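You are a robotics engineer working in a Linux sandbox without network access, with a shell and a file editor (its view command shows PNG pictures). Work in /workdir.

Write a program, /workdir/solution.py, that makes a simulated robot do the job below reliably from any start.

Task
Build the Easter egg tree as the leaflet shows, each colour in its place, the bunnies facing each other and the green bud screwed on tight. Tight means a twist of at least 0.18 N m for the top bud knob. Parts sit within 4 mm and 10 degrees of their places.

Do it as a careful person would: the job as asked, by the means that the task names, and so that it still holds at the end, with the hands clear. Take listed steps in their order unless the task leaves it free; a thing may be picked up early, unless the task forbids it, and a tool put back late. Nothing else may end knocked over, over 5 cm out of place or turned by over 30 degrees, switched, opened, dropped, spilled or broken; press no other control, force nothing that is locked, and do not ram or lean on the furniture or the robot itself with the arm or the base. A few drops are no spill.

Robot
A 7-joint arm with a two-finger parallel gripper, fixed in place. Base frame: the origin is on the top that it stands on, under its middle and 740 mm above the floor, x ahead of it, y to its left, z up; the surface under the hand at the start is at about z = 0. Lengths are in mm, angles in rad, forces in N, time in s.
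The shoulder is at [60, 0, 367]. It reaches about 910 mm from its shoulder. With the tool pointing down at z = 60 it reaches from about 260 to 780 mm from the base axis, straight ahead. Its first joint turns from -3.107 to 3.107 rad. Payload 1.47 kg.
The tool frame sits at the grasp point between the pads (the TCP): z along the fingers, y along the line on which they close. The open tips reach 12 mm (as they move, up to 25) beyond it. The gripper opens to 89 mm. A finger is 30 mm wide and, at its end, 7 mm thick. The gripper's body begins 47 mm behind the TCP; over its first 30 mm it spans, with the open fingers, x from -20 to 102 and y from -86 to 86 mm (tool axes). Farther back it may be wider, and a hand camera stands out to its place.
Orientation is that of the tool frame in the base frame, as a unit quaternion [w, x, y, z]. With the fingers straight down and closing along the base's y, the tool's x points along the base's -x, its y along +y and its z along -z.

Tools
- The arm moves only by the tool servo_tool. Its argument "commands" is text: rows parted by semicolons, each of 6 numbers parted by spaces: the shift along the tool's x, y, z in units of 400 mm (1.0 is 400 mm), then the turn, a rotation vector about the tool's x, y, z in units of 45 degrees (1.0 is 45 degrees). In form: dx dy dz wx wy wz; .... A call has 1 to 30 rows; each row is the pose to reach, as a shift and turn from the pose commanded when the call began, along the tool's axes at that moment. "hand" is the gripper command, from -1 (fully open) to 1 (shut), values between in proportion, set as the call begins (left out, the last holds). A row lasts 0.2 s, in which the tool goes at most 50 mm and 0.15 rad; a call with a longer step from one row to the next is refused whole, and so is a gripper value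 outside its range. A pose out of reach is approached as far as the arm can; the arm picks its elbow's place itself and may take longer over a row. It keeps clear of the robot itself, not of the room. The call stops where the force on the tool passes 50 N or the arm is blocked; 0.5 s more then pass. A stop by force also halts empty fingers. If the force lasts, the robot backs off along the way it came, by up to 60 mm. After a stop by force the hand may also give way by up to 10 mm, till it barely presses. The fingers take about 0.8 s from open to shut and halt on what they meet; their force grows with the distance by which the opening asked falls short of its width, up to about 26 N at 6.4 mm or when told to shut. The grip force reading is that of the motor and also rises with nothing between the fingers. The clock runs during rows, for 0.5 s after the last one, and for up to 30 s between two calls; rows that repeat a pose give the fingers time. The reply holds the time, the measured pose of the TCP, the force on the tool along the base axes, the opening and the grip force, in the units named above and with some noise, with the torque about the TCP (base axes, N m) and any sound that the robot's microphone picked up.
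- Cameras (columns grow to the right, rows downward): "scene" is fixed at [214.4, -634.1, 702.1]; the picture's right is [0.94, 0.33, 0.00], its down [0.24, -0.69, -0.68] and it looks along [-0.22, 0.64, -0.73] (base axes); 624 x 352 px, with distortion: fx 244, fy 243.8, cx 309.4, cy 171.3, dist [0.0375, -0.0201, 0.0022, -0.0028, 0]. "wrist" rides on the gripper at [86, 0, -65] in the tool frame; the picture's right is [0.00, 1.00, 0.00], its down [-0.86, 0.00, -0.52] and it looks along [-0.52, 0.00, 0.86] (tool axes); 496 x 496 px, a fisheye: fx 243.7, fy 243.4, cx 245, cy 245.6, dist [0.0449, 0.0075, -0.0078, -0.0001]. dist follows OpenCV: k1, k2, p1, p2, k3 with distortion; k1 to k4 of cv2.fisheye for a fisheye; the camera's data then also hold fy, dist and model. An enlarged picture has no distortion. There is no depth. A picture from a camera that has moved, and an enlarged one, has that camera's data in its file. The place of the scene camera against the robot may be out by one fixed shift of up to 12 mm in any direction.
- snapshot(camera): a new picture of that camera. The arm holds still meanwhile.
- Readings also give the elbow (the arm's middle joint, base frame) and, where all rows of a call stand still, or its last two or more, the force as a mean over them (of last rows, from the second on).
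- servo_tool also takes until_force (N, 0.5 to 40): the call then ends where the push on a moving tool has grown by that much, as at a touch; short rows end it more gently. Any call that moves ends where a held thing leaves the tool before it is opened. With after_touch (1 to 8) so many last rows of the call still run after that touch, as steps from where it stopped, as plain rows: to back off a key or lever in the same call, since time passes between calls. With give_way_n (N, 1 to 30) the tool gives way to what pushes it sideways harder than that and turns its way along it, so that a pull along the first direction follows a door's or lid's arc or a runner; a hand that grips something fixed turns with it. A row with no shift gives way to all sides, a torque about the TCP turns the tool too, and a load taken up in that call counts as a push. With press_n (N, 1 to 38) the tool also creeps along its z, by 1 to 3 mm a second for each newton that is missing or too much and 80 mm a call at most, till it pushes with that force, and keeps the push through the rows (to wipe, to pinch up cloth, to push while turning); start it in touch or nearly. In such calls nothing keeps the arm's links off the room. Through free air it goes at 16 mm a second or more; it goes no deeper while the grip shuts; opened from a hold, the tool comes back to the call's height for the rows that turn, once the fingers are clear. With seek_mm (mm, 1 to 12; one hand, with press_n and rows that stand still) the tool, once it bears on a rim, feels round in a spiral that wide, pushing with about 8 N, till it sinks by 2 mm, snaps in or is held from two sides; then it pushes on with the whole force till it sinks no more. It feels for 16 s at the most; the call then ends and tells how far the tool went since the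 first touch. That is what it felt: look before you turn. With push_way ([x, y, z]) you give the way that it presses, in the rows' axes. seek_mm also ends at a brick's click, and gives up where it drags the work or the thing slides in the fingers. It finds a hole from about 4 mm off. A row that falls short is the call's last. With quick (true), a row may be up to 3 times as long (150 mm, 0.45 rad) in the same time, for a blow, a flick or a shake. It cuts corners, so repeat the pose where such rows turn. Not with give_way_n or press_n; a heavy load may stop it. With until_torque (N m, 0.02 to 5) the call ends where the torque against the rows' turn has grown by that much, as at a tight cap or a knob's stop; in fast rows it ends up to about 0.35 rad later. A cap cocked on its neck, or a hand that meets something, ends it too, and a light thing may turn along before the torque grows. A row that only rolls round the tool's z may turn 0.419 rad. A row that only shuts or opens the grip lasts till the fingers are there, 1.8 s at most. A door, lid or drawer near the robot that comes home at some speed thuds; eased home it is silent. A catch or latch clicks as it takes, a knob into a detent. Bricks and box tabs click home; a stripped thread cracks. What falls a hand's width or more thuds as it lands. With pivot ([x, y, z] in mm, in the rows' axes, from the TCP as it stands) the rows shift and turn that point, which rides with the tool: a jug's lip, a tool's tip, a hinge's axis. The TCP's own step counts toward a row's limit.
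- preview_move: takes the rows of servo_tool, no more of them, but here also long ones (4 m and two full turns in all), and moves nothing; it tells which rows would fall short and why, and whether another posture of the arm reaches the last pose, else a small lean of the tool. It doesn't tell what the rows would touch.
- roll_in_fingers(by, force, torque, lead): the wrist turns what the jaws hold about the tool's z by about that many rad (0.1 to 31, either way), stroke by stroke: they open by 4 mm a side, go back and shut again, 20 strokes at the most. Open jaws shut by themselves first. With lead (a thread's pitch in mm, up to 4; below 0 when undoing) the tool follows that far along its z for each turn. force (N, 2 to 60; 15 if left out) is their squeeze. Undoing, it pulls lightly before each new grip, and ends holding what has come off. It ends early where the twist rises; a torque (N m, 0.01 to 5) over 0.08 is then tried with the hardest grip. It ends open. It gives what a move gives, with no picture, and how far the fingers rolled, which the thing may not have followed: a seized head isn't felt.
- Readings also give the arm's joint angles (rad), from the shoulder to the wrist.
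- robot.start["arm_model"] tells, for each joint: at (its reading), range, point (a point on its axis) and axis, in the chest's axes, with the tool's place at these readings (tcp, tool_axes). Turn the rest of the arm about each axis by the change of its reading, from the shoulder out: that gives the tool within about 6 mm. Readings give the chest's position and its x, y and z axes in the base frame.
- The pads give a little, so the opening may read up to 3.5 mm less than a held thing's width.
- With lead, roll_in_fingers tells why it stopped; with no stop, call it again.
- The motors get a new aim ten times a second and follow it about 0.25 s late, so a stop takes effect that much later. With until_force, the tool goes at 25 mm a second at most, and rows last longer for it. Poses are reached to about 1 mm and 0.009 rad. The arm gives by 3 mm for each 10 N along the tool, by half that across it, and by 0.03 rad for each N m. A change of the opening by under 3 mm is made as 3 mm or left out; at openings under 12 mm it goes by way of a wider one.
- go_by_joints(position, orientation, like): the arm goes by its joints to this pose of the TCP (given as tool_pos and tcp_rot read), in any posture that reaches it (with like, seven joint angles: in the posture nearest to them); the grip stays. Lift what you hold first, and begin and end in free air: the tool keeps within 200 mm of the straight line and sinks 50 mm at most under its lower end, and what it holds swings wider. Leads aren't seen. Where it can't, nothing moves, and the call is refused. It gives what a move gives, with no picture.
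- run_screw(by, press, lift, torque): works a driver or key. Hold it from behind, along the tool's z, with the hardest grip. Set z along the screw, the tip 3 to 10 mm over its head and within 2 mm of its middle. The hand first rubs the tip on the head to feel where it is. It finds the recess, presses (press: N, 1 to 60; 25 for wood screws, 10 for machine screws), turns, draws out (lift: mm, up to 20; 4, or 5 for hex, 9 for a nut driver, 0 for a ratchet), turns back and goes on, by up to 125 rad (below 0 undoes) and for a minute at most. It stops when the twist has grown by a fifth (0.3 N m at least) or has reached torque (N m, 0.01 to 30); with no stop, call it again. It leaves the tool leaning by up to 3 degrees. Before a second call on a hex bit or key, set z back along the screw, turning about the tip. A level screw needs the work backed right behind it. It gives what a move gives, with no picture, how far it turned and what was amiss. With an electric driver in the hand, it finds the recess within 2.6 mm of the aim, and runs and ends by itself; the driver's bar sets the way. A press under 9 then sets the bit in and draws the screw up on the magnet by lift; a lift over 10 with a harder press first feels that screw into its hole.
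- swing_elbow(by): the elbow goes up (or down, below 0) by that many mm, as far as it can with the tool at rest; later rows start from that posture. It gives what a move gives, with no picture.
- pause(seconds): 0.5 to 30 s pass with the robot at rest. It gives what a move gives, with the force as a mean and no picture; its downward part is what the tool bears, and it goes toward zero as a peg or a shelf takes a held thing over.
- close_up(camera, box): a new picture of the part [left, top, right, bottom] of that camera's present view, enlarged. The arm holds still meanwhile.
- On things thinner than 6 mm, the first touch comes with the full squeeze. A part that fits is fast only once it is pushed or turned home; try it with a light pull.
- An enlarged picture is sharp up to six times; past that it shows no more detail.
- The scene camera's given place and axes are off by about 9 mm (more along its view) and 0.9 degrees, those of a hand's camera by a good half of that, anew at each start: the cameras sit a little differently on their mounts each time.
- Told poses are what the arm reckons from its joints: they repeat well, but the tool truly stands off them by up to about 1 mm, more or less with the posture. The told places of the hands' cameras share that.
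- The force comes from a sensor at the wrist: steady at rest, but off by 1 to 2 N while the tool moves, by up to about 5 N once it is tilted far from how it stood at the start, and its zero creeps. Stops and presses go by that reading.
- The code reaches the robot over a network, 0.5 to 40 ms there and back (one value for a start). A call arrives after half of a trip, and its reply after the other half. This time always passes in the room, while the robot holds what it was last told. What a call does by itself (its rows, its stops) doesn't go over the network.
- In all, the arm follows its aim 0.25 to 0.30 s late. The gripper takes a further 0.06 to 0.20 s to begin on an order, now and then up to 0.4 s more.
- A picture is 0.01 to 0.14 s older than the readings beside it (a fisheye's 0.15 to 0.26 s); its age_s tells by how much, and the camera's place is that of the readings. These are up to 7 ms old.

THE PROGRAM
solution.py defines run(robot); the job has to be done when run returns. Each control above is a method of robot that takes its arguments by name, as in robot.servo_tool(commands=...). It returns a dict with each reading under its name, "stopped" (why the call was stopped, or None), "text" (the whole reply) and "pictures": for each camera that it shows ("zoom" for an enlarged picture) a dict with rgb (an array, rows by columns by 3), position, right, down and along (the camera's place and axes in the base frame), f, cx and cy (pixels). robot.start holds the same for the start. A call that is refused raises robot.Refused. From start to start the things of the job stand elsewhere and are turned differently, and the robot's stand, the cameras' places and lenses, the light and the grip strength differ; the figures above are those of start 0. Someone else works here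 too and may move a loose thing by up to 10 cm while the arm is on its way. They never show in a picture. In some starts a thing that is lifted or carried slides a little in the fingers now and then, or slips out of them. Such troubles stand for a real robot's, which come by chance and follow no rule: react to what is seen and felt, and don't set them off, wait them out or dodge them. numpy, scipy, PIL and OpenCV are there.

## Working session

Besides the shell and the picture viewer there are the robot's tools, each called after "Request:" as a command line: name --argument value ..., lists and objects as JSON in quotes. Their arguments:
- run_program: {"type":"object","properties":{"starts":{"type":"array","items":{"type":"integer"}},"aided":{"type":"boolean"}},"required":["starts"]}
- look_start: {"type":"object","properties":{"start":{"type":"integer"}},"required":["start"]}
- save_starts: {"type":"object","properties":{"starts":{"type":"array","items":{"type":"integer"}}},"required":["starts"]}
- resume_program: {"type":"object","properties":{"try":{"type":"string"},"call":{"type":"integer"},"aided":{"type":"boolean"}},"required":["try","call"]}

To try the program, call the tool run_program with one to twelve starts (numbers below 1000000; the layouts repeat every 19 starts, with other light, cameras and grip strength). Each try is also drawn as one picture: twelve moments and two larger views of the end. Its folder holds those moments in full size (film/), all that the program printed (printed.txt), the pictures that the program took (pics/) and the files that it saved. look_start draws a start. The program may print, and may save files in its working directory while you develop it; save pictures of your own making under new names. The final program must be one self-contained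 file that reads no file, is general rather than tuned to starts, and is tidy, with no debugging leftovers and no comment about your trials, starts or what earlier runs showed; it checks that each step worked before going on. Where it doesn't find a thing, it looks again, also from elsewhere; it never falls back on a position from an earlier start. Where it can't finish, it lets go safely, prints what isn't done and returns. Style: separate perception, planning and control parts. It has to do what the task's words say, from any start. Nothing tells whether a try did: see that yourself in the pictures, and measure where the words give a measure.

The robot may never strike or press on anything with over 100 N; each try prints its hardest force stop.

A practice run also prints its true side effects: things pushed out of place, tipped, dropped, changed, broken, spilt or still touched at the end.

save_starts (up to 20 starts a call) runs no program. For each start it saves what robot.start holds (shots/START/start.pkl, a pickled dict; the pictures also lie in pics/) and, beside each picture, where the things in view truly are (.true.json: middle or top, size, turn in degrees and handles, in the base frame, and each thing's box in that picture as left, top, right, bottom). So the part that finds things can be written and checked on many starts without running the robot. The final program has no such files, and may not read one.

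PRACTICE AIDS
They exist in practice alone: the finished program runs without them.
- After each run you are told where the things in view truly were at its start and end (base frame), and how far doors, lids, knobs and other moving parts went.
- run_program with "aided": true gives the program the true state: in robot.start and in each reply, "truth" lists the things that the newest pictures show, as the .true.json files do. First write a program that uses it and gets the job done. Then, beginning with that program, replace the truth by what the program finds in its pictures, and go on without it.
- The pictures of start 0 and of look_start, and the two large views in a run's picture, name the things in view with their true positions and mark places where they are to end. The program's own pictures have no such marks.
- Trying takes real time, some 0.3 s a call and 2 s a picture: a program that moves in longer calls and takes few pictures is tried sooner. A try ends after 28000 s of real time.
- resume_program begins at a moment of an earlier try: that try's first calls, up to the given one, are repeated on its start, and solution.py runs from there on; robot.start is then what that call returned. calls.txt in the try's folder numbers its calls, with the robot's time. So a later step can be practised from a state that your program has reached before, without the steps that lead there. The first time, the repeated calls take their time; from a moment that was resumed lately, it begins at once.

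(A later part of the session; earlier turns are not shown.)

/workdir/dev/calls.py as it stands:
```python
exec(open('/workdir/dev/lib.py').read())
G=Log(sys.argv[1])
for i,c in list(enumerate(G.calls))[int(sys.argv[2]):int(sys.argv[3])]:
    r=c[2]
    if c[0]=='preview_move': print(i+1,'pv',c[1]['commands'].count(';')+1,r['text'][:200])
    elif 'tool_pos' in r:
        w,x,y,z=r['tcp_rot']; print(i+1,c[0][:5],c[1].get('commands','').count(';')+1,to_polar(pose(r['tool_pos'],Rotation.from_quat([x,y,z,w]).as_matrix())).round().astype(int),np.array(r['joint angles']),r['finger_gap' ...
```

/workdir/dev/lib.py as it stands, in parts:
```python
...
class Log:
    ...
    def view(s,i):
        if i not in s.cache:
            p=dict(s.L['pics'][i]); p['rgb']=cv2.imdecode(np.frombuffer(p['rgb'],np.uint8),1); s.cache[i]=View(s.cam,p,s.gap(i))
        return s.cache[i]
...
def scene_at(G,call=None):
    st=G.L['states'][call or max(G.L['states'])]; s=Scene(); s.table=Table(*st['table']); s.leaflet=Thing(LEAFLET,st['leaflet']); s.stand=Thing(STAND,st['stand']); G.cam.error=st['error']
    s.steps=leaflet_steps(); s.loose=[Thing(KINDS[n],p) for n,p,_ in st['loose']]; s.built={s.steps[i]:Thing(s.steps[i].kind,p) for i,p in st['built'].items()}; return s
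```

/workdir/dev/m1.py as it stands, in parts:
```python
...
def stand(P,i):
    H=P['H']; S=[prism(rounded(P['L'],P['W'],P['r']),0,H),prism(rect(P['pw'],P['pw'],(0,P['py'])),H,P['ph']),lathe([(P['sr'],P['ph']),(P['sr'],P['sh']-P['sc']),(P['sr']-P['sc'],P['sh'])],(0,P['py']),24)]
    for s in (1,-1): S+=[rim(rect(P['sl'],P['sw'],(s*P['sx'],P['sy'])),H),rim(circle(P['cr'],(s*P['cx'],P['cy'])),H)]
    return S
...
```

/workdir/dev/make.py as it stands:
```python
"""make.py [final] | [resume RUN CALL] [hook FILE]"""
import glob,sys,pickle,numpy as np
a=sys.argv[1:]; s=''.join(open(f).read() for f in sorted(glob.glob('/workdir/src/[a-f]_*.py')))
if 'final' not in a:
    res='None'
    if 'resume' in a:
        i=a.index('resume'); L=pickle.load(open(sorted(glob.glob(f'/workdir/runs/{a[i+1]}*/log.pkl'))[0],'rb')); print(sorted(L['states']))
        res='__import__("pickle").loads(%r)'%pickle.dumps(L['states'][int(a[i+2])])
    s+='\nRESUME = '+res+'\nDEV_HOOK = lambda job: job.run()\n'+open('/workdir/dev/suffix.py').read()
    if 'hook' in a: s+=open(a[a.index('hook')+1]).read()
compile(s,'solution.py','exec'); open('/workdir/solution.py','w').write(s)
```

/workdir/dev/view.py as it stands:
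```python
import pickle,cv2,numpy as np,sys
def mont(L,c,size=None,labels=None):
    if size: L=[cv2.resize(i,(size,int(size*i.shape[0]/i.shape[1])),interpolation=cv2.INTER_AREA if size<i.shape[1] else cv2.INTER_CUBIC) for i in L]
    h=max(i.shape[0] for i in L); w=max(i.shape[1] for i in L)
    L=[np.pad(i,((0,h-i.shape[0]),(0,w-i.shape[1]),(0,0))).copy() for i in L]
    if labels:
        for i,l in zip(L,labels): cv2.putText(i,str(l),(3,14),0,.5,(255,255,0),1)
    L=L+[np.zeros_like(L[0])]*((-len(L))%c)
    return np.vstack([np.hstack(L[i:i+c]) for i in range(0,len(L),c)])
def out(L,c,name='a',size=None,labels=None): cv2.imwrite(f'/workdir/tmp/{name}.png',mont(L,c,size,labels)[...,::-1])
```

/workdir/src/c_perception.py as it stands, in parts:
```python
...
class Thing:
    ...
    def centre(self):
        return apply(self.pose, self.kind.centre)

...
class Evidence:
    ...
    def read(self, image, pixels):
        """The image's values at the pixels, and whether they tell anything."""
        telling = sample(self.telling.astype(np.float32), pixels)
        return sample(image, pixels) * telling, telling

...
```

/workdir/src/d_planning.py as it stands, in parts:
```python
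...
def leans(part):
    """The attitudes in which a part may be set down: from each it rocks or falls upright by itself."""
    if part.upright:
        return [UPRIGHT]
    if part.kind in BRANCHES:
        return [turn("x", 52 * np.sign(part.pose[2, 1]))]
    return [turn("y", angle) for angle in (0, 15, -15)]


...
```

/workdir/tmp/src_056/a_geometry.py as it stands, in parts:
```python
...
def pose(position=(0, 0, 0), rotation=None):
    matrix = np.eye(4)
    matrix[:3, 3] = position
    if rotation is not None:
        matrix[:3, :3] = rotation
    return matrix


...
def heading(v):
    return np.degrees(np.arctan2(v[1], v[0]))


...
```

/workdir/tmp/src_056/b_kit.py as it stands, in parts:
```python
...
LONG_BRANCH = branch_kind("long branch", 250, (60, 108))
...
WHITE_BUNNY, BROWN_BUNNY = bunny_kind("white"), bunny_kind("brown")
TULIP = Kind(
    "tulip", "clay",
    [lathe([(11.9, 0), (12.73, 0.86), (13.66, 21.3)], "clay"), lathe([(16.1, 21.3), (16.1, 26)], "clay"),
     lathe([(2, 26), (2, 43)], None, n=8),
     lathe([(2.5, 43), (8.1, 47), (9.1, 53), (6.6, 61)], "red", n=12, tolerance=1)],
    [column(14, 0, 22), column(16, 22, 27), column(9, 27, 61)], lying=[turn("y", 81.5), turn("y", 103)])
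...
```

View /workdir/tmp/a.png

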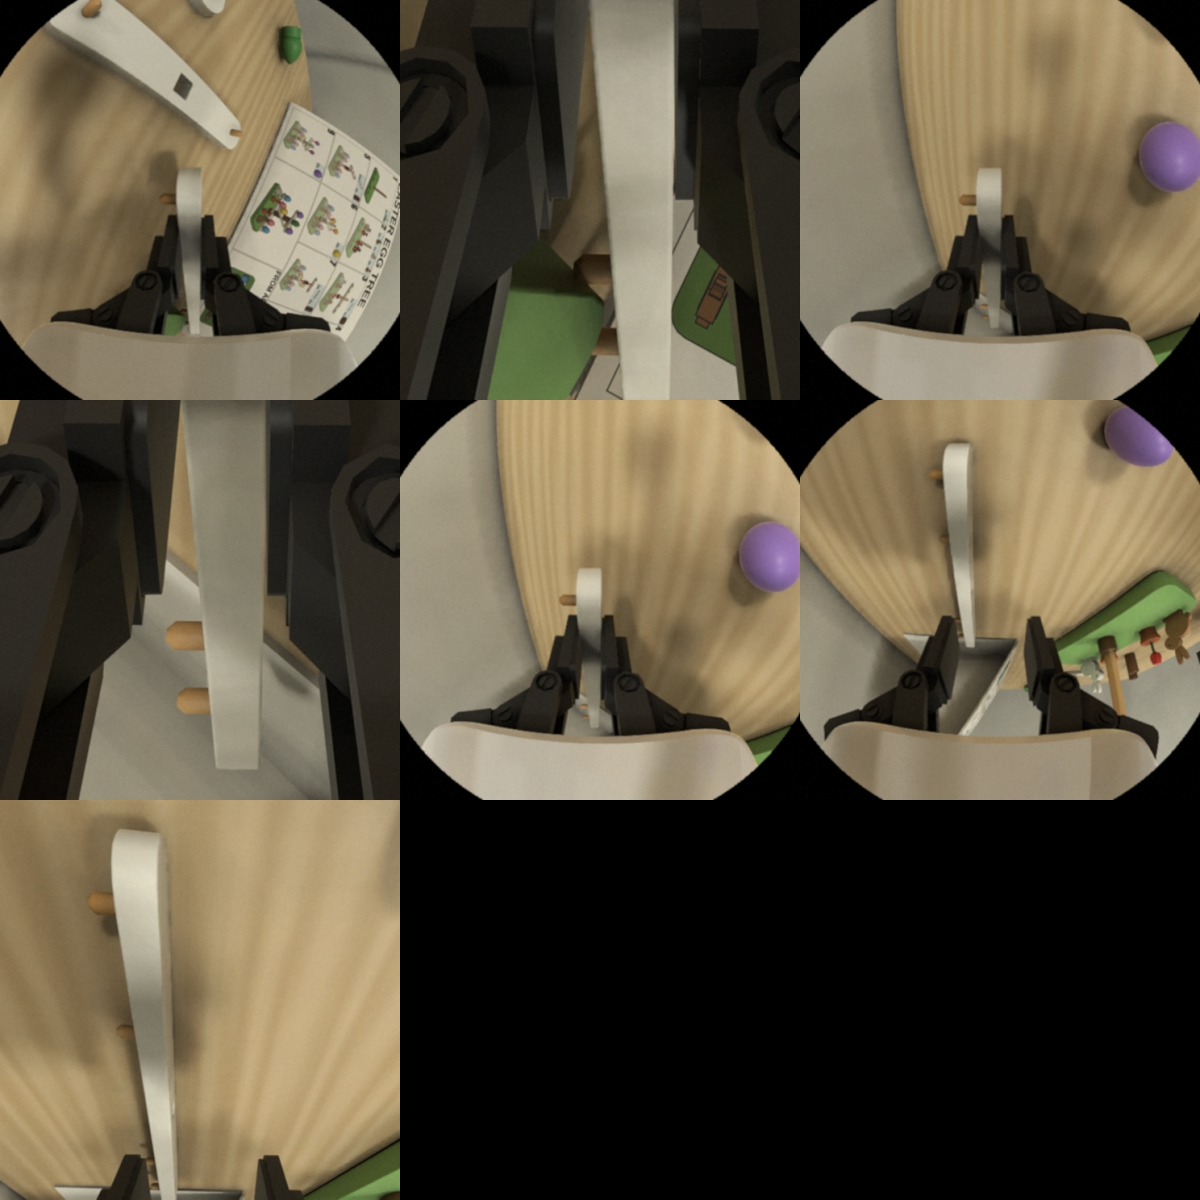

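```bash
cd /workdir; sed -i 's/turn("x", 52 \* np.sign/turn("x", 48 * np.sign/' src/d_planning.py; python3 dev/make.py
```

```text
(no output)
```

Request:
run_program --starts '[105,112,113,114,115,116]'

```text
start 105: the program ran to its end; ended at 1626 s after 1045 calls; force stops 0; side effects: none; picture: runs/057_start105/film.png
truly, at the start (base frame, mm): tree stand middle [241.0, -106.0, 97.0], turned -89.0 degrees; short trunk sleeve middle [126.0, 325.0, 11.0], turned -20.0 degrees; long branch middle [314.0, 80.0, 12.0], turned 171.0 degrees; painted egg middle [561.0, -301.0, 21.0], turned -107.0 degrees; painted egg middle [602.0, -204.0, 21.0], turned -43.0 degrees; painted egg middle [420.0, -527.0, 21.0], turned 59.0 degrees; painted egg middle [191.0, -575.0, 21.0], turned 17.0 degrees; long trunk sleeve middle [81.0, 393.0, 25.0], turned 131.0 degrees; medium branch middle [347.0, 203.0, 12.0], turned 35.0 degrees; painted egg middle [192.0, -491.0, 21.0], turned -93.0 degrees; painted egg middle [383.0, -113.0, 21.0], turned 148.0 degrees; long trunk sleeve middle [386.0, 398.0, 25.0], turned 162.0 degrees; short branch middle [258.0, 335.0, 12.0], turned -13.0 degrees; painted egg middle [326.0, -356.0, 21.0], turned -156.0 degrees; painted egg middle [82.0, -373.0, 21.0], turned 140.0 degrees; wooden bunny middle [368.0, -279.0, 38.0], turned -72.0 degrees
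truly, at the end (base frame, mm): tree stand middle [243.0, -106.0, 97.0], turned -101.0 degrees; long branch middle [263.0, -109.0, 56.0], turned 78.0 degrees; painted egg middle [275.0, -51.0, 78.0], turned 2.0 degrees; painted egg middle [251.0, -168.0, 78.0], turned -26.0 degrees; painted egg middle [285.0, -4.0, 78.0], turned -148.0 degrees; painted egg middle [241.0, -215.0, 78.0], turned -54.0 degrees; long trunk sleeve middle [263.0, -110.0, 144.0], turned 74.0 degrees; medium branch middle [263.0, -110.0, 118.0], turned -12.0 degrees; painted egg middle [195.0, -95.0, 139.0], turned -14.0 degrees; painted egg middle [331.0, -124.0, 139.0], turned 121.0 degrees; long trunk sleeve middle [262.0, -110.0, 82.0], turned -105.0 degrees; short branch middle [263.0, -110.0, 180.0], turned -102.0 degrees; painted egg middle [275.0, -55.0, 201.0], turned -33.0 degrees; painted egg middle [251.0, -164.0, 201.0], turned 143.0 degrees; wooden bunny middle [227.0, -10.0, 53.0], turned -101.0 degrees; potted wooden tulip middle [201.0, -141.0, 46.0], turned -88.0 degrees
Setback: a move fell short.
The tree is built and the bud is tight.
1045 calls 297 pics 919s (robot 587s)

start 112: the program ran to its end; ended at 1093 s after 929 calls; force stops 0; side effects: none; picture: runs/057_start112/film.png
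truly, at the start (base frame, mm): tree stand middle [229.0, 123.0, 97.0], turned -90.0 degrees; short trunk sleeve middle [270.0, 530.0, 11.0], turned 71.0 degrees; long branch middle [319.0, 331.0, 12.0], turned 4.0 degrees; painted egg middle [444.0, -176.0, 21.0], turned 103.0 degrees; painted egg middle [503.0, -15.0, 21.0], turned 87.0 degrees; painted egg middle [223.0, -94.0, 21.0], turned -104.0 degrees; painted egg middle [338.0, -231.0, 21.0], turned 50.0 degrees; long trunk sleeve middle [326.0, 507.0, 25.0], turned 30.0 degrees; medium branch middle [227.0, 602.0, 12.0], turned -163.0 degrees; painted egg middle [447.0, -15.0, 21.0], turned 170.0 degrees; painted egg middle [306.0, -161.0, 21.0], turned 12.0 degrees; long trunk sleeve middle [427.0, 412.0, 25.0], turned -24.0 degrees; short branch middle [300.0, 413.0, 12.0], turned -13.0 degrees; painted egg middle [416.0, -297.0, 21.0], turned -140.0 degrees; painted egg middle [157.0, -374.0, 21.0], turned 25.0 degrees; wooden bunny middle [352.0, -1.0, 38.0], turned -65.0 degrees
truly, at the end (base frame, mm): tree stand middle [330.0, 228.0, 97.0], turned -44.0 degrees; short trunk sleeve middle [270.0, 530.0, 11.0], turned 71.0 degrees; long branch middle [304.0, 365.0, 12.0], turned -6.0 degrees; painted egg middle [444.0, -176.0, 21.0], turned 103.0 degrees; painted egg middle [503.0, -15.0, 21.0], turned 87.0 degrees; painted egg middle [223.0, -94.0, 21.0], turned -104.0 degrees; painted egg middle [338.0, -231.0, 21.0], turned 50.0 degrees; medium branch middle [227.0, 602.0, 12.0], turned -163.0 degrees; painted egg middle [447.0, -15.0, 21.0], turned 170.0 degrees; painted egg middle [306.0, -161.0, 21.0], turned 12.0 degrees; long trunk sleeve middle [427.0, 412.0, 25.0], turned -24.0 degrees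; short branch middle [300.0, 413.0, 12.0], turned -13.0 degrees; painted egg middle [416.0, -297.0, 21.0], turned -140.0 degrees; painted egg middle [157.0, -374.0, 21.0], turned 25.0 degrees; wooden bunny middle [201.0, -244.0, 38.0], turned -59.0 degrees; potted wooden tulip middle [275.0, 233.0, 46.0], turned 80.0 degrees
Setback: something new lies near the tulip.
Setback: no tulip can be brought to its place.
Setback: no tulip can be brought to its place.
Setback: no tulip can be brought to its place.
Setback: no tulip can be brought to its place.
Setback: no tulip can be brought to its place.
Setback: no tulip can be brought to its place.
Setback: no tulip can be brought to its place.
Setback: no tulip can be brought to its place.
Not done: tulip, white bunny, brown bunny, short sleeve, long branch, pink egg, pink egg, blue egg, blue egg, long sleeve, medium branch, yellow egg, yellow egg, long sleeve, short branch, bud, purple egg, purple egg, tightening the bud
929 calls 422 pics 1303s (robot 350s)

start 113: the program ran to its end; ended at 2071 s after 1431 calls; force stops 0; side effects: none; picture: runs/057_start113/film.png
truly, at the start (base frame, mm): tree stand middle [258.0, 5.0, 97.0], turned -79.0 degrees; short trunk sleeve middle [20.0, 286.0, 11.0], turned 64.0 degrees; long branch middle [273.0, 196.0, 12.0], turned -8.0 degrees; painted egg middle [269.0, -313.0, 21.0], turned 142.0 degrees; painted egg middle [563.0, -226.0, 21.0], turned 97.0 degrees; painted egg middle [203.0, -276.0, 21.0], turned -170.0 degrees; painted egg middle [185.0, -439.0, 21.0], turned -29.0 degrees; long trunk sleeve middle [376.0, 455.0, 25.0], turned -60.0 degrees; medium branch middle [280.0, 290.0, 12.0], turned 3.0 degrees; painted egg middle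 [404.0, -272.0, 21.0], turned -113.0 degrees; painted egg middle [472.0, -116.0, 21.0], turned 118.0 degrees; long trunk sleeve middle [417.0, 259.0, 25.0], turned 20.0 degrees; short branch middle [303.0, 465.0, 12.0], turned -87.0 degrees; painted egg middle [140.0, -274.0, 21.0], turned -165.0 degrees; painted egg middle [401.0, -92.0, 21.0], turned 151.0 degrees; wooden bunny middle [277.0, -227.0, 38.0], turned -108.0 degrees
truly, at the end (base frame, mm): tree stand middle [259.0, 5.0, 97.0], turned -91.0 degrees; short trunk sleeve middle [279.0, 5.0, 34.0], turned -12.0 degrees; long branch middle [279.0, 5.0, 56.0], turned 89.0 degrees; painted egg middle [280.0, 65.0, 78.0], turned -53.0 degrees; painted egg middle [279.0, -55.0, 78.0], turned 66.0 degrees; painted egg middle [281.0, 113.0, 78.0], turned -48.0 degrees; painted egg middle [278.0, -103.0, 78.0], turned -75.0 degrees; long trunk sleeve middle [280.0, 5.0, 82.0], turned 75.0 degrees; medium branch middle [279.0, 5.0, 118.0], turned -1.0 degrees; painted egg middle [349.0, 3.0, 140.0], turned -100.0 degrees; painted egg middle [210.0, 7.0, 140.0], turned 147.0 degrees; long trunk sleeve middle [279.0, 5.0, 144.0], turned -37.0 degrees; short branch middle [279.0, 5.0, 180.0], turned -91.0 degrees; painted egg middle [277.0, -51.0, 201.0], turned -180.0 degrees; painted egg middle [280.0, 60.0, 201.0], turned -105.0 degrees; wooden bunny middle [227.0, 96.0, 53.0], turned -90.0 degrees
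Setback: the tulip sits too badly in the hand.
Setback: the brown bunny found no way in.
Setback: the long branch has slipped out of the hand.
Setback: the long branch has slipped out of the hand.
The tree is built and the bud is tight.
1430 calls 437 pics 1254s (robot 757s)

start 114: the program ran to its end; ended at 1439 s after 950 calls; force stops 0; side effects: none; picture: runs/057_start114/film.png
truly, at the start (base frame, mm): tree stand middle [327.0, 129.0, 97.0], turned -94.0 degrees; short trunk sleeve middle [343.0, 615.0, 11.0], turned 166.0 degrees; long branch middle [332.0, 307.0, 12.0], turned 5.0 degrees; painted egg middle [445.0, -327.0, 21.0], turned 27.0 degrees; painted egg middle [506.0, -86.0, 21.0], turned -3.0 degrees; painted egg middle [329.0, -144.0, 21.0], turned -179.0 degrees; painted egg middle [279.0, -253.0, 21.0], turned 52.0 degrees; long trunk sleeve middle [286.0, 494.0, 25.0], turned -123.0 degrees; medium branch middle [355.0, 400.0, 12.0], turned -178.0 degrees; painted egg middle [197.0, -247.0, 21.0], turned -25.0 degrees; painted egg middle [413.0, -214.0, 21.0], turned 49.0 degrees; long trunk sleeve middle [378.0, 484.0, 25.0], turned 126.0 degrees; short branch middle [110.0, 460.0, 12.0], turned 112.0 degrees; painted egg middle [432.0, -38.0, 21.0], turned 165.0 degrees; painted egg middle [62.0, -292.0, 21.0], turned 115.0 degrees; wooden bunny middle [221.0, -134.0, 38.0], turned -65.0 degrees
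truly, at the end (base frame, mm): tree stand middle [327.0, 129.0, 97.0], turned -94.0 degrees; short trunk sleeve middle [346.0, 128.0, 34.0], turned -64.0 degrees; long branch middle [347.0, 128.0, 56.0], turned 86.0 degrees; painted egg middle [351.0, 188.0, 78.0], turned 159.0 degrees; painted egg middle [342.0, 67.0, 78.0], turned -98.0 degrees; painted egg middle [338.0, 20.0, 78.0], turned 148.0 degrees; painted egg middle [355.0, 235.0, 78.0], turned -163.0 degrees; long trunk sleeve middle [347.0, 128.0, 144.0], turned 174.0 degrees; medium branch middle [347.0, 128.0, 118.0], turned 175.0 degrees; painted egg middle [417.0, 122.0, 139.0], turned 31.0 degrees; painted egg middle [277.0, 134.0, 140.0], turned -150.0 degrees; long trunk sleeve middle [347.0, 128.0, 82.0], turned 77.0 degrees; short branch middle [347.0, 128.0, 180.0], turned 85.0 degrees; painted egg middle [352.0, 183.0, 201.0], turned -95.0 degrees; painted egg middle [343.0, 72.0, 201.0], turned 96.0 degrees; wooden bunny middle [300.0, 222.0, 53.0], turned -94.0 degrees
The tree is built and the bud is tight.
949 calls 266 pics 811s (robot 536s)

start 115: the program ran to its end; ended at 1503 s after 988 calls; force stops 0; side effects: none; picture: runs/057_start115/film.png
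truly, at the start (base frame, mm): tree stand middle [277.0, -117.0, 97.0], turned -141.0 degrees; short trunk sleeve middle [602.0, 40.0, 11.0], turned -49.0 degrees; long branch middle [431.0, 29.0, 12.0], turned -55.0 degrees; painted egg middle [-106.0, -401.0, 21.0], turned -71.0 degrees; painted egg middle [156.0, -345.0, 21.0], turned 44.0 degrees; painted egg middle [52.0, -387.0, 21.0], turned 47.0 degrees; painted egg middle [431.0, -454.0, 21.0], turned 109.0 degrees; long trunk sleeve middle [267.0, 194.0, 25.0], turned -43.0 degrees; medium branch middle [529.0, 256.0, 12.0], turned -80.0 degrees; painted egg middle [129.0, -571.0, 21.0], turned 62.0 degrees; painted egg middle [119.0, -224.0, 21.0], turned 82.0 degrees; long trunk sleeve middle [421.0, -126.0, 25.0], turned 14.0 degrees; short branch middle [494.0, 80.0, 12.0], turned -51.0 degrees; painted egg middle [-108.0, -175.0, 21.0], turned 127.0 degrees; painted egg middle [207.0, -516.0, 21.0], turned 30.0 degrees; wooden bunny middle [235.0, -370.0, 38.0], turned -158.0 degrees
truly, at the end (base frame, mm): tree stand middle [278.0, -118.0, 97.0], turned -116.0 degrees; short trunk sleeve middle [296.0, -127.0, 34.0], turned 43.0 degrees; long branch middle [297.0, -127.0, 56.0], turned -116.0 degrees; painted egg middle [270.0, -181.0, 78.0], turned -111.0 degrees; painted egg middle [323.0, -74.0, 78.0], turned -177.0 degrees; painted egg middle [344.0, -31.0, 78.0], turned -160.0 degrees; painted egg middle [249.0, -224.0, 78.0], turned -141.0 degrees; long trunk sleeve middle [297.0, -128.0, 144.0], turned -71.0 degrees; medium branch middle [296.0, -127.0, 118.0], turned 153.0 degrees; painted egg middle [234.0, -96.0, 139.0], turned 140.0 degrees; painted egg middle [358.0, -159.0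, 139.0], turned 143.0 degrees; long trunk sleeve middle [296.0, -127.0, 82.0], turned -163.0 degrees; short branch middle [296.0, -128.0, 180.0], turned -117.0 degrees; painted egg middle [271.0, -177.0, 201.0], turned 133.0 degrees; painted egg middle [323.0, -78.0, 201.0], turned 168.0 degrees; wooden bunny middle [287.0, -22.0, 53.0], turned -116.0 degrees
The tree is built and the bud is tight.
987 calls 273 pics 836s (robot 559s)

start 116: the program ran to its end; ended at 1451 s after 950 calls; force stops 0; side effects: none; picture: runs/057_start116/film.png
truly, at the start (base frame, mm): tree stand middle [295.0, 84.0, 97.0], turned -6.0 degrees; short trunk sleeve middle [784.0, 246.0, 11.0], turned 110.0 degrees; long branch middle [537.0, 170.0, 12.0], turned -53.0 degrees; painted egg middle [143.0, -193.0, 21.0], turned -3.0 degrees; painted egg middle [202.0, -436.0, 21.0], turned -21.0 degrees; painted egg middle [380.0, -291.0, 21.0], turned -135.0 degrees; painted egg middle [68.0, -327.0, 21.0], turned -80.0 degrees; long trunk sleeve middle [726.0, 170.0, 25.0], turned 8.0 degrees; medium branch middle [494.0, 474.0, 12.0], turned -145.0 degrees; painted egg middle [72.0, -159.0, 21.0], turned -158.0 degrees; painted egg middle [183.0, -152.0, 21.0], turned 140.0 degrees; long trunk sleeve middle [357.0, 268.0, 25.0], turned 6.0 degrees; short branch middle [545.0, 315.0, 12.0], turned -57.0 degrees; painted egg middle [177.0, -366.0, 21.0], turned 111.0 degrees; painted egg middle [537.0, -204.0, 21.0], turned -96.0 degrees; wooden bunny middle [336.0, -141.0, 38.0], turned -121.0 degrees
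truly, at the end (base frame, mm): tree stand middle [296.0, 84.0, 97.0], turned -6.0 degrees; short trunk sleeve middle [297.0, 104.0, 34.0], turned 75.0 degrees; long branch middle [297.0, 104.0, 56.0], turned -6.0 degrees; painted egg middle [357.0, 98.0, 78.0], turned 97.0 degrees; painted egg middle [237.0, 110.0, 78.0], turned -175.0 degrees; painted egg middle [405.0, 94.0, 78.0], turned -112.0 degrees; painted egg middle [190.0, 115.0, 78.0], turned 34.0 degrees; long trunk sleeve middle [298.0, 104.0, 82.0], turned -12.0 degrees; medium branch middle [297.0, 104.0, 118.0], turned -96.0 degrees; painted egg middle [304.0, 173.0, 140.0], turned 14.0 degrees; painted egg middle [290.0, 34.0, 140.0], turned 71.0 degrees; long trunk sleeve middle [298.0, 104.0, 144.0], turned -46.0 degrees; short branch middle [298.0, 104.0, 180.0], turned 174.0 degrees; painted egg middle [242.0, 111.0, 201.0], turned 164.0 degrees; painted egg middle [353.0, 98.0, 201.0], turned 4.0 degrees; wooden bunny middle [202.0, 60.0, 53.0], turned -6.0 degrees
The tree is built and the bud is tight.
950 calls 260 pics 814s (robot 553s)
```

```bash
cd /workdir; for r in 112 113 105; do dev/n 057_start$r | cut -c1-220 | head -40; done
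```

```text
== 057_start112
[96] LOOKED mount [ -4.5  -3.8 -10.3   0.4   0.4  -0.1] found 19 of 19 ['bud']
[96] MOVE STAND [44.  0.] 12.0 !
[123] PUT DOWN white bunny
[148] TROUBLE in take something new lies near the tulip
[203]  #89 track_stand stand [-0.1  0.8  0.  -0.   0.  -0.8] s0.04 !
[203] LOOKED mount [ -4.5  -3.8 -10.3   0.4   0.4  -0.1] found 19 of 19 ['bud']
[236] TROUBLE in build no tulip can be brought to its place
[299] LOOKED mount [ -4.5  -3.8 -10.3   0.4   0.4  -0.1] found 18 of 18 ['bud']
[299] TROUBLE in build no tulip can be brought to its place
[397] LOOKED mount [ -4.5  -3.8 -10.3   0.4   0.4  -0.1] found 18 of 18 ['bud']
[397] TROUBLE in build no tulip can be brought to its place
[513] LOOKED mount [ -4.5  -3.8 -10.3   0.4   0.4  -0.1] found 18 of 18 ['bud']
[513] TROUBLE in build no tulip can be brought to its place
[613] LOOKED mount [ -4.5  -3.8 -10.3   0.4   0.4  -0.1] found 18 of 18 ['bud']
[613] TROUBLE in build no tulip can be brought to its place
[713] LOOKED mount [ -4.5  -3.8 -10.3   0.4   0.4  -0.1] found 18 of 18 ['bud']
[713] TROUBLE in build no tulip can be brought to its place
[828] LOOKED mount [ -4.5  -3.8 -10.3   0.4   0.4  -0.1] found 18 of 18 ['bud']
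[828] TROUBLE in build no tulip can be brought to its place
[927] LOOKED mount [ -4.5  -3.8 -10.3   0.4   0.4  -0.1] found 18 of 18 ['bud']
[927] TROUBLE in build no tulip can be brought to its place
== 057_start113
[98] LOOKED mount [-1.  -0.4 -5.6  0.3  0.7  0.3] found 19 of 19 ['bud']
[98] MOVE STAND [0. 0.] -12.0 !
[137] SLID tulip 2.8 mm 5.7 deg s0.74
[138] TROUBLE in build the tulip sits too badly in the hand
[146] PUT DOWN tulip
[201] LOOKED mount [-1.  -0.4 -5.6  0.3  0.7  0.3] found 19 of 19 ['bud']
[280] plan white bunny  c13.3 hold (3, 0, 36) [-47 317  49 120   0] [ 29 191  63  60   0] !
[295] SLID white bunny 2.9 mm 4.2 deg s0.84
[310] SLID white bunny 6.3 mm 2.1 deg s0.82
[321] feel 7 True [227.8  90.7  68. ] [-0.3, 0.4, 1.2] !
[394] TROUBLE in insert the brown bunny found no way in
[401] TROUBLE in command a move was refused: it found no way there; nothing moved
[415] PUT DOWN brown bunny
[469] LOOKED mount [-1.  -0.4 -5.6  0.3  0.7  0.3] found 16 of 16 ['bud']
[509] plan short sleeve  c13.2 hold (0, 0, 15) [ 96 292  26 114  63] [ -1 227  49 134  63] !
[568] TROUBLE in command the long branch has slipped out of the hand
[633] LOOKED mount [-1.  -0.4 -5.6  0.3  0.7  0.3] found 14 of 14 ['bud']
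[649]  #361 locate long branch [-0.1  0.6 -0.  -0.  -0.  -0. ] s0.61 !
[653] SLID long branch 1.1 mm 2.2 deg s0.47
[659] SLID long branch 0.0 mm 0.0 deg s0.55
[662] SLID long branch 0.0 mm 0.1 deg s0.55
[665] TROUBLE in command the long branch has slipped out of the hand
[736] CUT 18 of 20 [-0.9 -1.1 -0.7  2.9 -0.5  0.7 -0.2] !
[777] LOOKED mount [-1.  -0.4 -5.6  0.3  0.7  0.3] found 14 of 14 ['bud']
[795] SLID long branch 3.4 mm 0.6 deg s0.86
[913] SLID blue egg 6.6 mm 1.1 deg s0.89
[948] SLID blue egg 1.5 mm 4.8 deg s0.89
[999] feel 7 True [279.6   8.4 156. ] [0.8, 1.4, -0.9] !
[1001] feel 9 True [279.4   9.2 108.7] [1.0, 1.7, 0.1] !
[1200] plan bud LYING c12.7 hold (0, 0, 27) [ 14 376  30 138 -26] [  42  403   31 -102   63] !
[1224] PUT DOWN bud
[1269] roll_in_fingers None [279.4   5.2 217.6] 16.773 .
[1278] roll_in_fingers None [279.7   5.2 214.2] 16.93 .
[1284] roll_in_fingers the twist at the wrist rose to the torque asked for [279.4   5.9 216.7] 3.927 .
[1290] roll_in_fingers the twist at the wrist rose to the torque asked for [279.6   5.8 217.5] 0.279 .
[1309] twist 0.373 grip 28.7
== 057_start105
[73] CUT 12 of 14 [-1.3 -1.8  0.1  2.8  0.5  1.7 -0.6] !
[102] LOOKED mount [-2.  -4.9  2.7 -0.1 -0.1 -0.5] found 19 of 19 ['bud']
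[102] MOVE STAND [0. 0.] -12.0 !
[153] PUT DOWN bud
[234] plan white bunny  c12.6 hold (3, 0, 36) [-42 415  48 -29  12] [ -4 167  63 -98  12] !
[275] ODD ["out of reach, approached as far as the arm can: row 6 (row 6: the arm would meet the robot's body; short by 7.0 mm and 0.0 rad)"]
[275] TROUBLE in build a move fell short
[344] LOOKED mount [-2.  -4.9  2.7 -0.1 -0.1 -0.5] found 16 of 16 []
[390] plan short sleeve  c15.9 hold (0, 0, 15) [ 77 334  27 103  63] [-30 237  49 139  63] !
[462] feel 7 True [ 254.4 -146.5  112.9] [-0.7, -0.9, 0.1] !
[465] feel 9 True [ 255.2 -146.3   74. ] [-1.2, -0.7, 1.4] !
[887] roll_in_fingers None [ 262.6 -110.   219. ] 14.312 .
[894] roll_in_fingers None [ 262.9 -109.8  217. ] 13.404 .
[902] roll_in_fingers the twist at the wrist rose to the torque asked for [ 262.9 -109.9  215.7] 10.018 .
[909] roll_in_fingers None [ 262.6 -109.9  217. ] 1.501 .
[929] twist 0.314 grip 22.4
[1013] CUT 11 of 14 [-0.  -1.8 -0.1  2.9 -0.3  1.5  0.4] !
```

View /workdir/runs/057_start112/film.png

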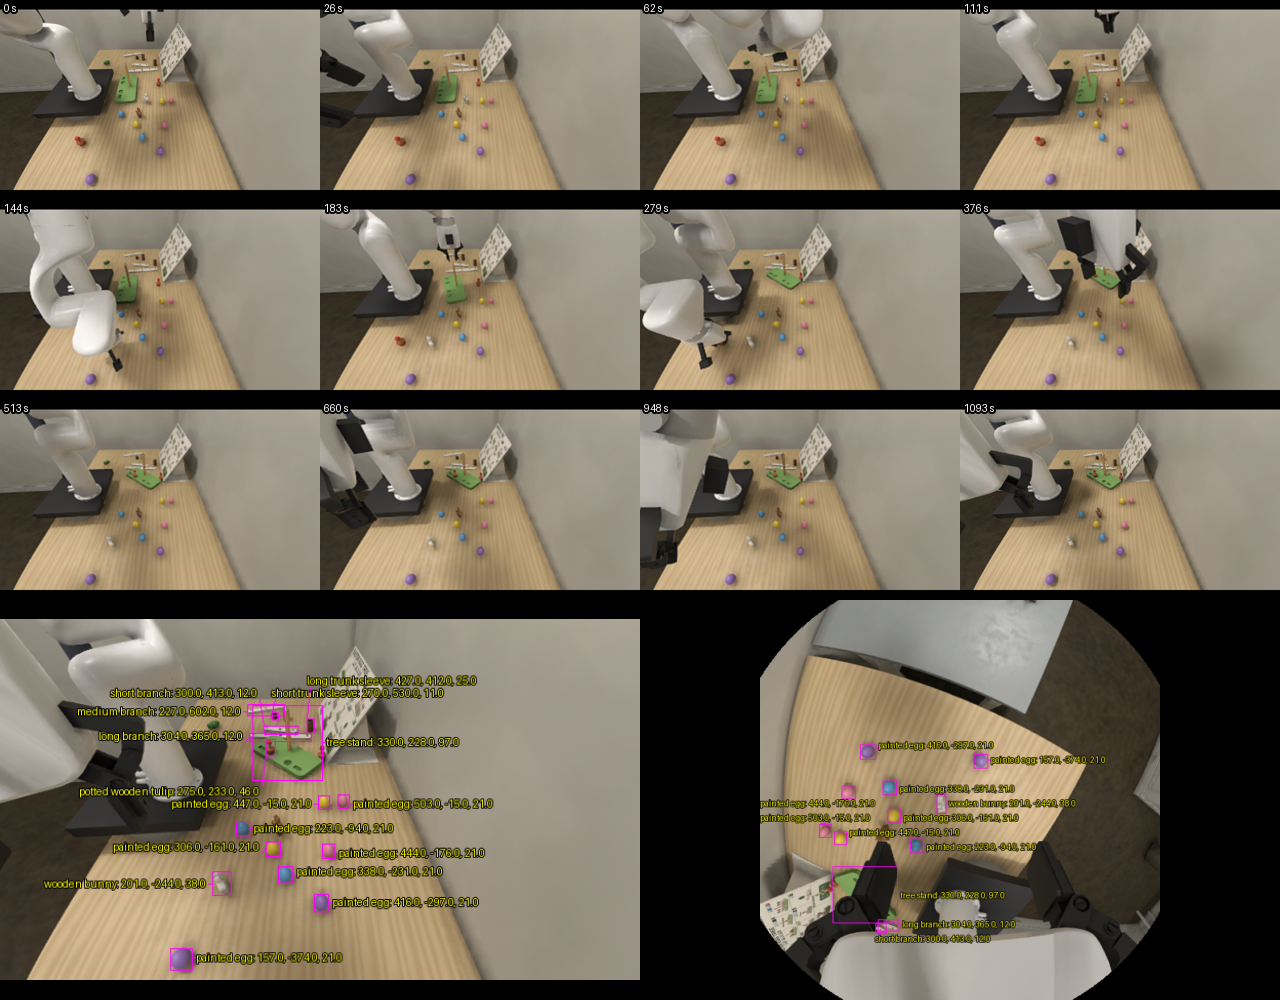

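```bash
cd /workdir; python3 dev/calls.py 057_start112 122 152 | cut -c1-190; sed -n '/^\[123\]/,/^\[148\]/p' runs/057_start112/notes.txt | cut -c1-200 | head -20; sed -n 124,150p runs/057_start112/calls.txt | tr '\n' ';'
```

```text
123 servo 9 [-60 290  97   1 -25   1] [-0.51  0.28 -0.51  2.5   0.19  0.85 -0.16] 24.4 [0.4, 0.7, -0.3] 
124 servo 3 [-60 290  97   0 -25   1] [-0.51  0.28 -0.51  2.5   0.2   0.85 -0.16] 30.4 [0.1, 0.7, -0.3] 
125 pv 8 every row is in reach
126 servo 22 [  3 330 194  39  -8   0] [ 0.1  -0.16  0.    2.62 -0.11  0.8  -0.56] 30.4 [0.0, 0.4, -0.3] 
127 servo 15 [ 33 226 232  57   0   0] [ 0.48 -0.81  0.11  2.98  0.1   0.98 -1.07] 30.4 [0.2, 0.3, -0.1] 
130 servo 15 [ 33 226 168  57   0   0] [ 0.49 -0.59  0.13  3.08  0.12  0.66 -1.07] 30.4 [0.1, 0.2, -0.2] 
131 servo 3 [ 33 226 168  57   0   0] [ 0.49 -0.59  0.13  3.08  0.12  0.66 -1.07] 12.0 [0.9, -0.2, 0.0] 
132 servo 7 [ 33 226 178  57   0   0] [ 0.49 -0.64  0.13  3.07  0.11  0.71 -1.07] 12.0 [0.5, 0.0, -11.5] 
133 servo 13 [ 29 265 175  73   0   0] [ 0.47 -0.42  0.04  2.94  0.03  0.63 -1.3 ] 12.0 [0.4, 0.2, -10.9] 
134 servo 6 [ 29 265 169  73   0   0] [ 0.47 -0.4   0.04  2.95  0.03  0.6  -1.3 ] 12.0 [0.5, 0.6, -7.7] 
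135 servo 3 [ 29 265 168  73   0   0] [ 0.47 -0.39  0.04  2.95  0.03  0.58 -1.3 ] 29.6 [0.5, 0.2, -0.3] 
136 servo 3 [ 29 265 168  73   0   0] [ 0.47 -0.39  0.04  2.95  0.03  0.58 -1.3 ] 29.6 [0.4, 0.0, 0.0] 
137 servo 11 [ 29 264 233  73   0   0] [ 0.47 -0.61  0.03  2.87  0.02  0.89 -1.3 ] 29.6 [0.4, 0.3, -0.4] 
140 pv 2 every row is in reach
141 servo 9 [ 29 345 380  73   0   0] [ 0.47 -0.45  0.03  2.32  0.01  1.27 -1.29] 29.6 [0.3, 0.3, -0.4] 
142 pv 4 every row is in reach
143 pv 3 every row is in reach
144 servo 3 [ 29 345 380  73   0   0] [ 0.47 -0.45  0.03  2.32  0.01  1.27 -1.29] 44.7 [0.3, 0.0, -0.3] 
145 pv 4 every row is in reach
146 servo 20 [ 21 412 103 -35 -12   0] [0.24 0.35 0.07 2.3  0.14 0.67 0.46] 44.7 [0.3, 0.6, -0.4] 
149 pv 8 every row is in reach
150 servo 22 [ 60 351 256  27  10   0] [ 0.78 -0.42  0.24  2.7   0.29  0.73 -0.73] 44.7 [0.1, 0.1, -0.2] 
151 servo 18 [100 350 399  90  31   0] [ 1.38 -0.35  0.03  2.23  0.52  1.47 -2.02] 44.7 [1.0, 2.3, -1.1] 
152 servo 3 [100 350 399  90  31   0] [ 1.38 -0.35  0.03  2.23  0.52  1.47 -2.02] 88.8 [1.0, 2.0, -1.0] 
[123] PUT DOWN white bunny
[129]  #86 track_stand stand [-0.2  0.4  0.4  0.  -0.1  0.2] s0.97 
[139]  #87 track_stand stand [ 0.6  0.5  0.1 -0.  -0.1  0.2] s0.98 
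[143] plan tulip  c6.2 hold (0, 0, 23.7) [ 21 408  38 -36 -12] [ 43 234  52  44 -12] 
[148]  #88 locate tulip [-0.2  0.4  0.2  0.   0.1 -0. ] s0.86 
124 147.9 s servo_tool;125 148.1 s preview_move;126 153.1 s servo_tool;127 156.6 s servo_tool;128 156.6 s snapshot;129 156.7 s close_up;130 160.4 s servo_tool;131 161.9 s servo_tool;132 163.8 s servo_tool;133 167.0 s servo_tool;134 168.7 s servo_tool;135 170.2 s servo_tool;136 171.4 s servo_tool;137 174.1 s servo_tool;138 174.1 s snapshot;139 174.1 s close_up;140 183.3 s preview_move;141 185.6 s servo_tool;142 185.6 s preview_move;143 185.6 s preview_move;144 187.2 s servo_tool;145 187.2 s preview_move;146 191.8 s servo_tool;147 191.8 s snapshot;148 191.8 s close_up;149 192.1 s preview_move;150 197.1 s servo_tool;
```

```bash
cd /workdir; cat > tmp/q2.py <<'E'
exec(open('/workdir/dev/lib.py').read())
G=Log('057_start112')
I=[i for i,p in enumerate(G.L['pics']) if 123<p['call']<=156]
print([G.L['pics'][i]['call'] for i in I])
out([G.view(i).picture['rgb'] for i in I],3,'a',400)
for c in sorted(G.L['states'])[:6]:
    s=scene_at(G,c); print(c,s.stand.pose[:3,3],heading(s.stand.pose[:2,0]),[(t.kind.name,t.centre[:2]) for t in s.loose if t.kind in (TULIP,LONG_BRANCH,BROWN_BUNNY)],s.leaflet.pose[:2,3],heading(s.leaflet.pose[:2,0]))
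E
python3 tmp/q2.py
```

```text
[128, 129, 138, 139, 147, 148, 153, 154, 155]
96 [228.76 123.32  -0.44] -89.8734971416038 [('long branch', array([319.09, 331.28])), ('brown bunny', array([314.57, -99.14])), ('tulip', array([437.23, 147.49])), ('tulip', array([  70.08, -231.55]))] [576.7  389.07] -89.92778290568431
123 [228.76 123.32  -0.44] -89.8734971416038 [('long branch', array([319.09, 331.28])), ('brown bunny', array([314.57, -99.14])), ('tulip', array([437.23, 147.49])), ('tulip', array([  70.08, -231.55]))] [576.7  389.07] -89.92778290568431
139 [272.71 122.31   0.07] -77.70146379859024 [('long branch', array([319.09, 331.28])), ('brown bunny', array([314.57, -99.14])), ('tulip', array([437.23, 147.49])), ('tulip', array([  70.08, -231.55]))] [576.7  389.07] -89.92778290568431
203 [329.32 227.97  -0.47] -43.872531829836724 [('long branch', array([303.74, 364.64])), ('brown bunny', array([314.6 , -99.36])), ('tulip', array([459.24, 210.82])), ('tulip', array([  69.68, -231.42]))] [577.07 389.26] -89.79979360335295
236 [329.56 228.11  -0.06] -43.738061356510194 [('long branch', array([303.74, 364.64])), ('brown bunny', array([314.6 , -99.36])), ('tulip', array([459.24, 210.82]))] [577.07 389.26] -89.79979360335295
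299 [329.26 227.89  -0.77] -43.871495159080695 [('long branch', array([303.55, 364.37])), ('brown bunny', array([314.41, -99.31])), ('tulip', array([458.65, 210.69]))] [576.83 389.14] -89.8046250168768
```

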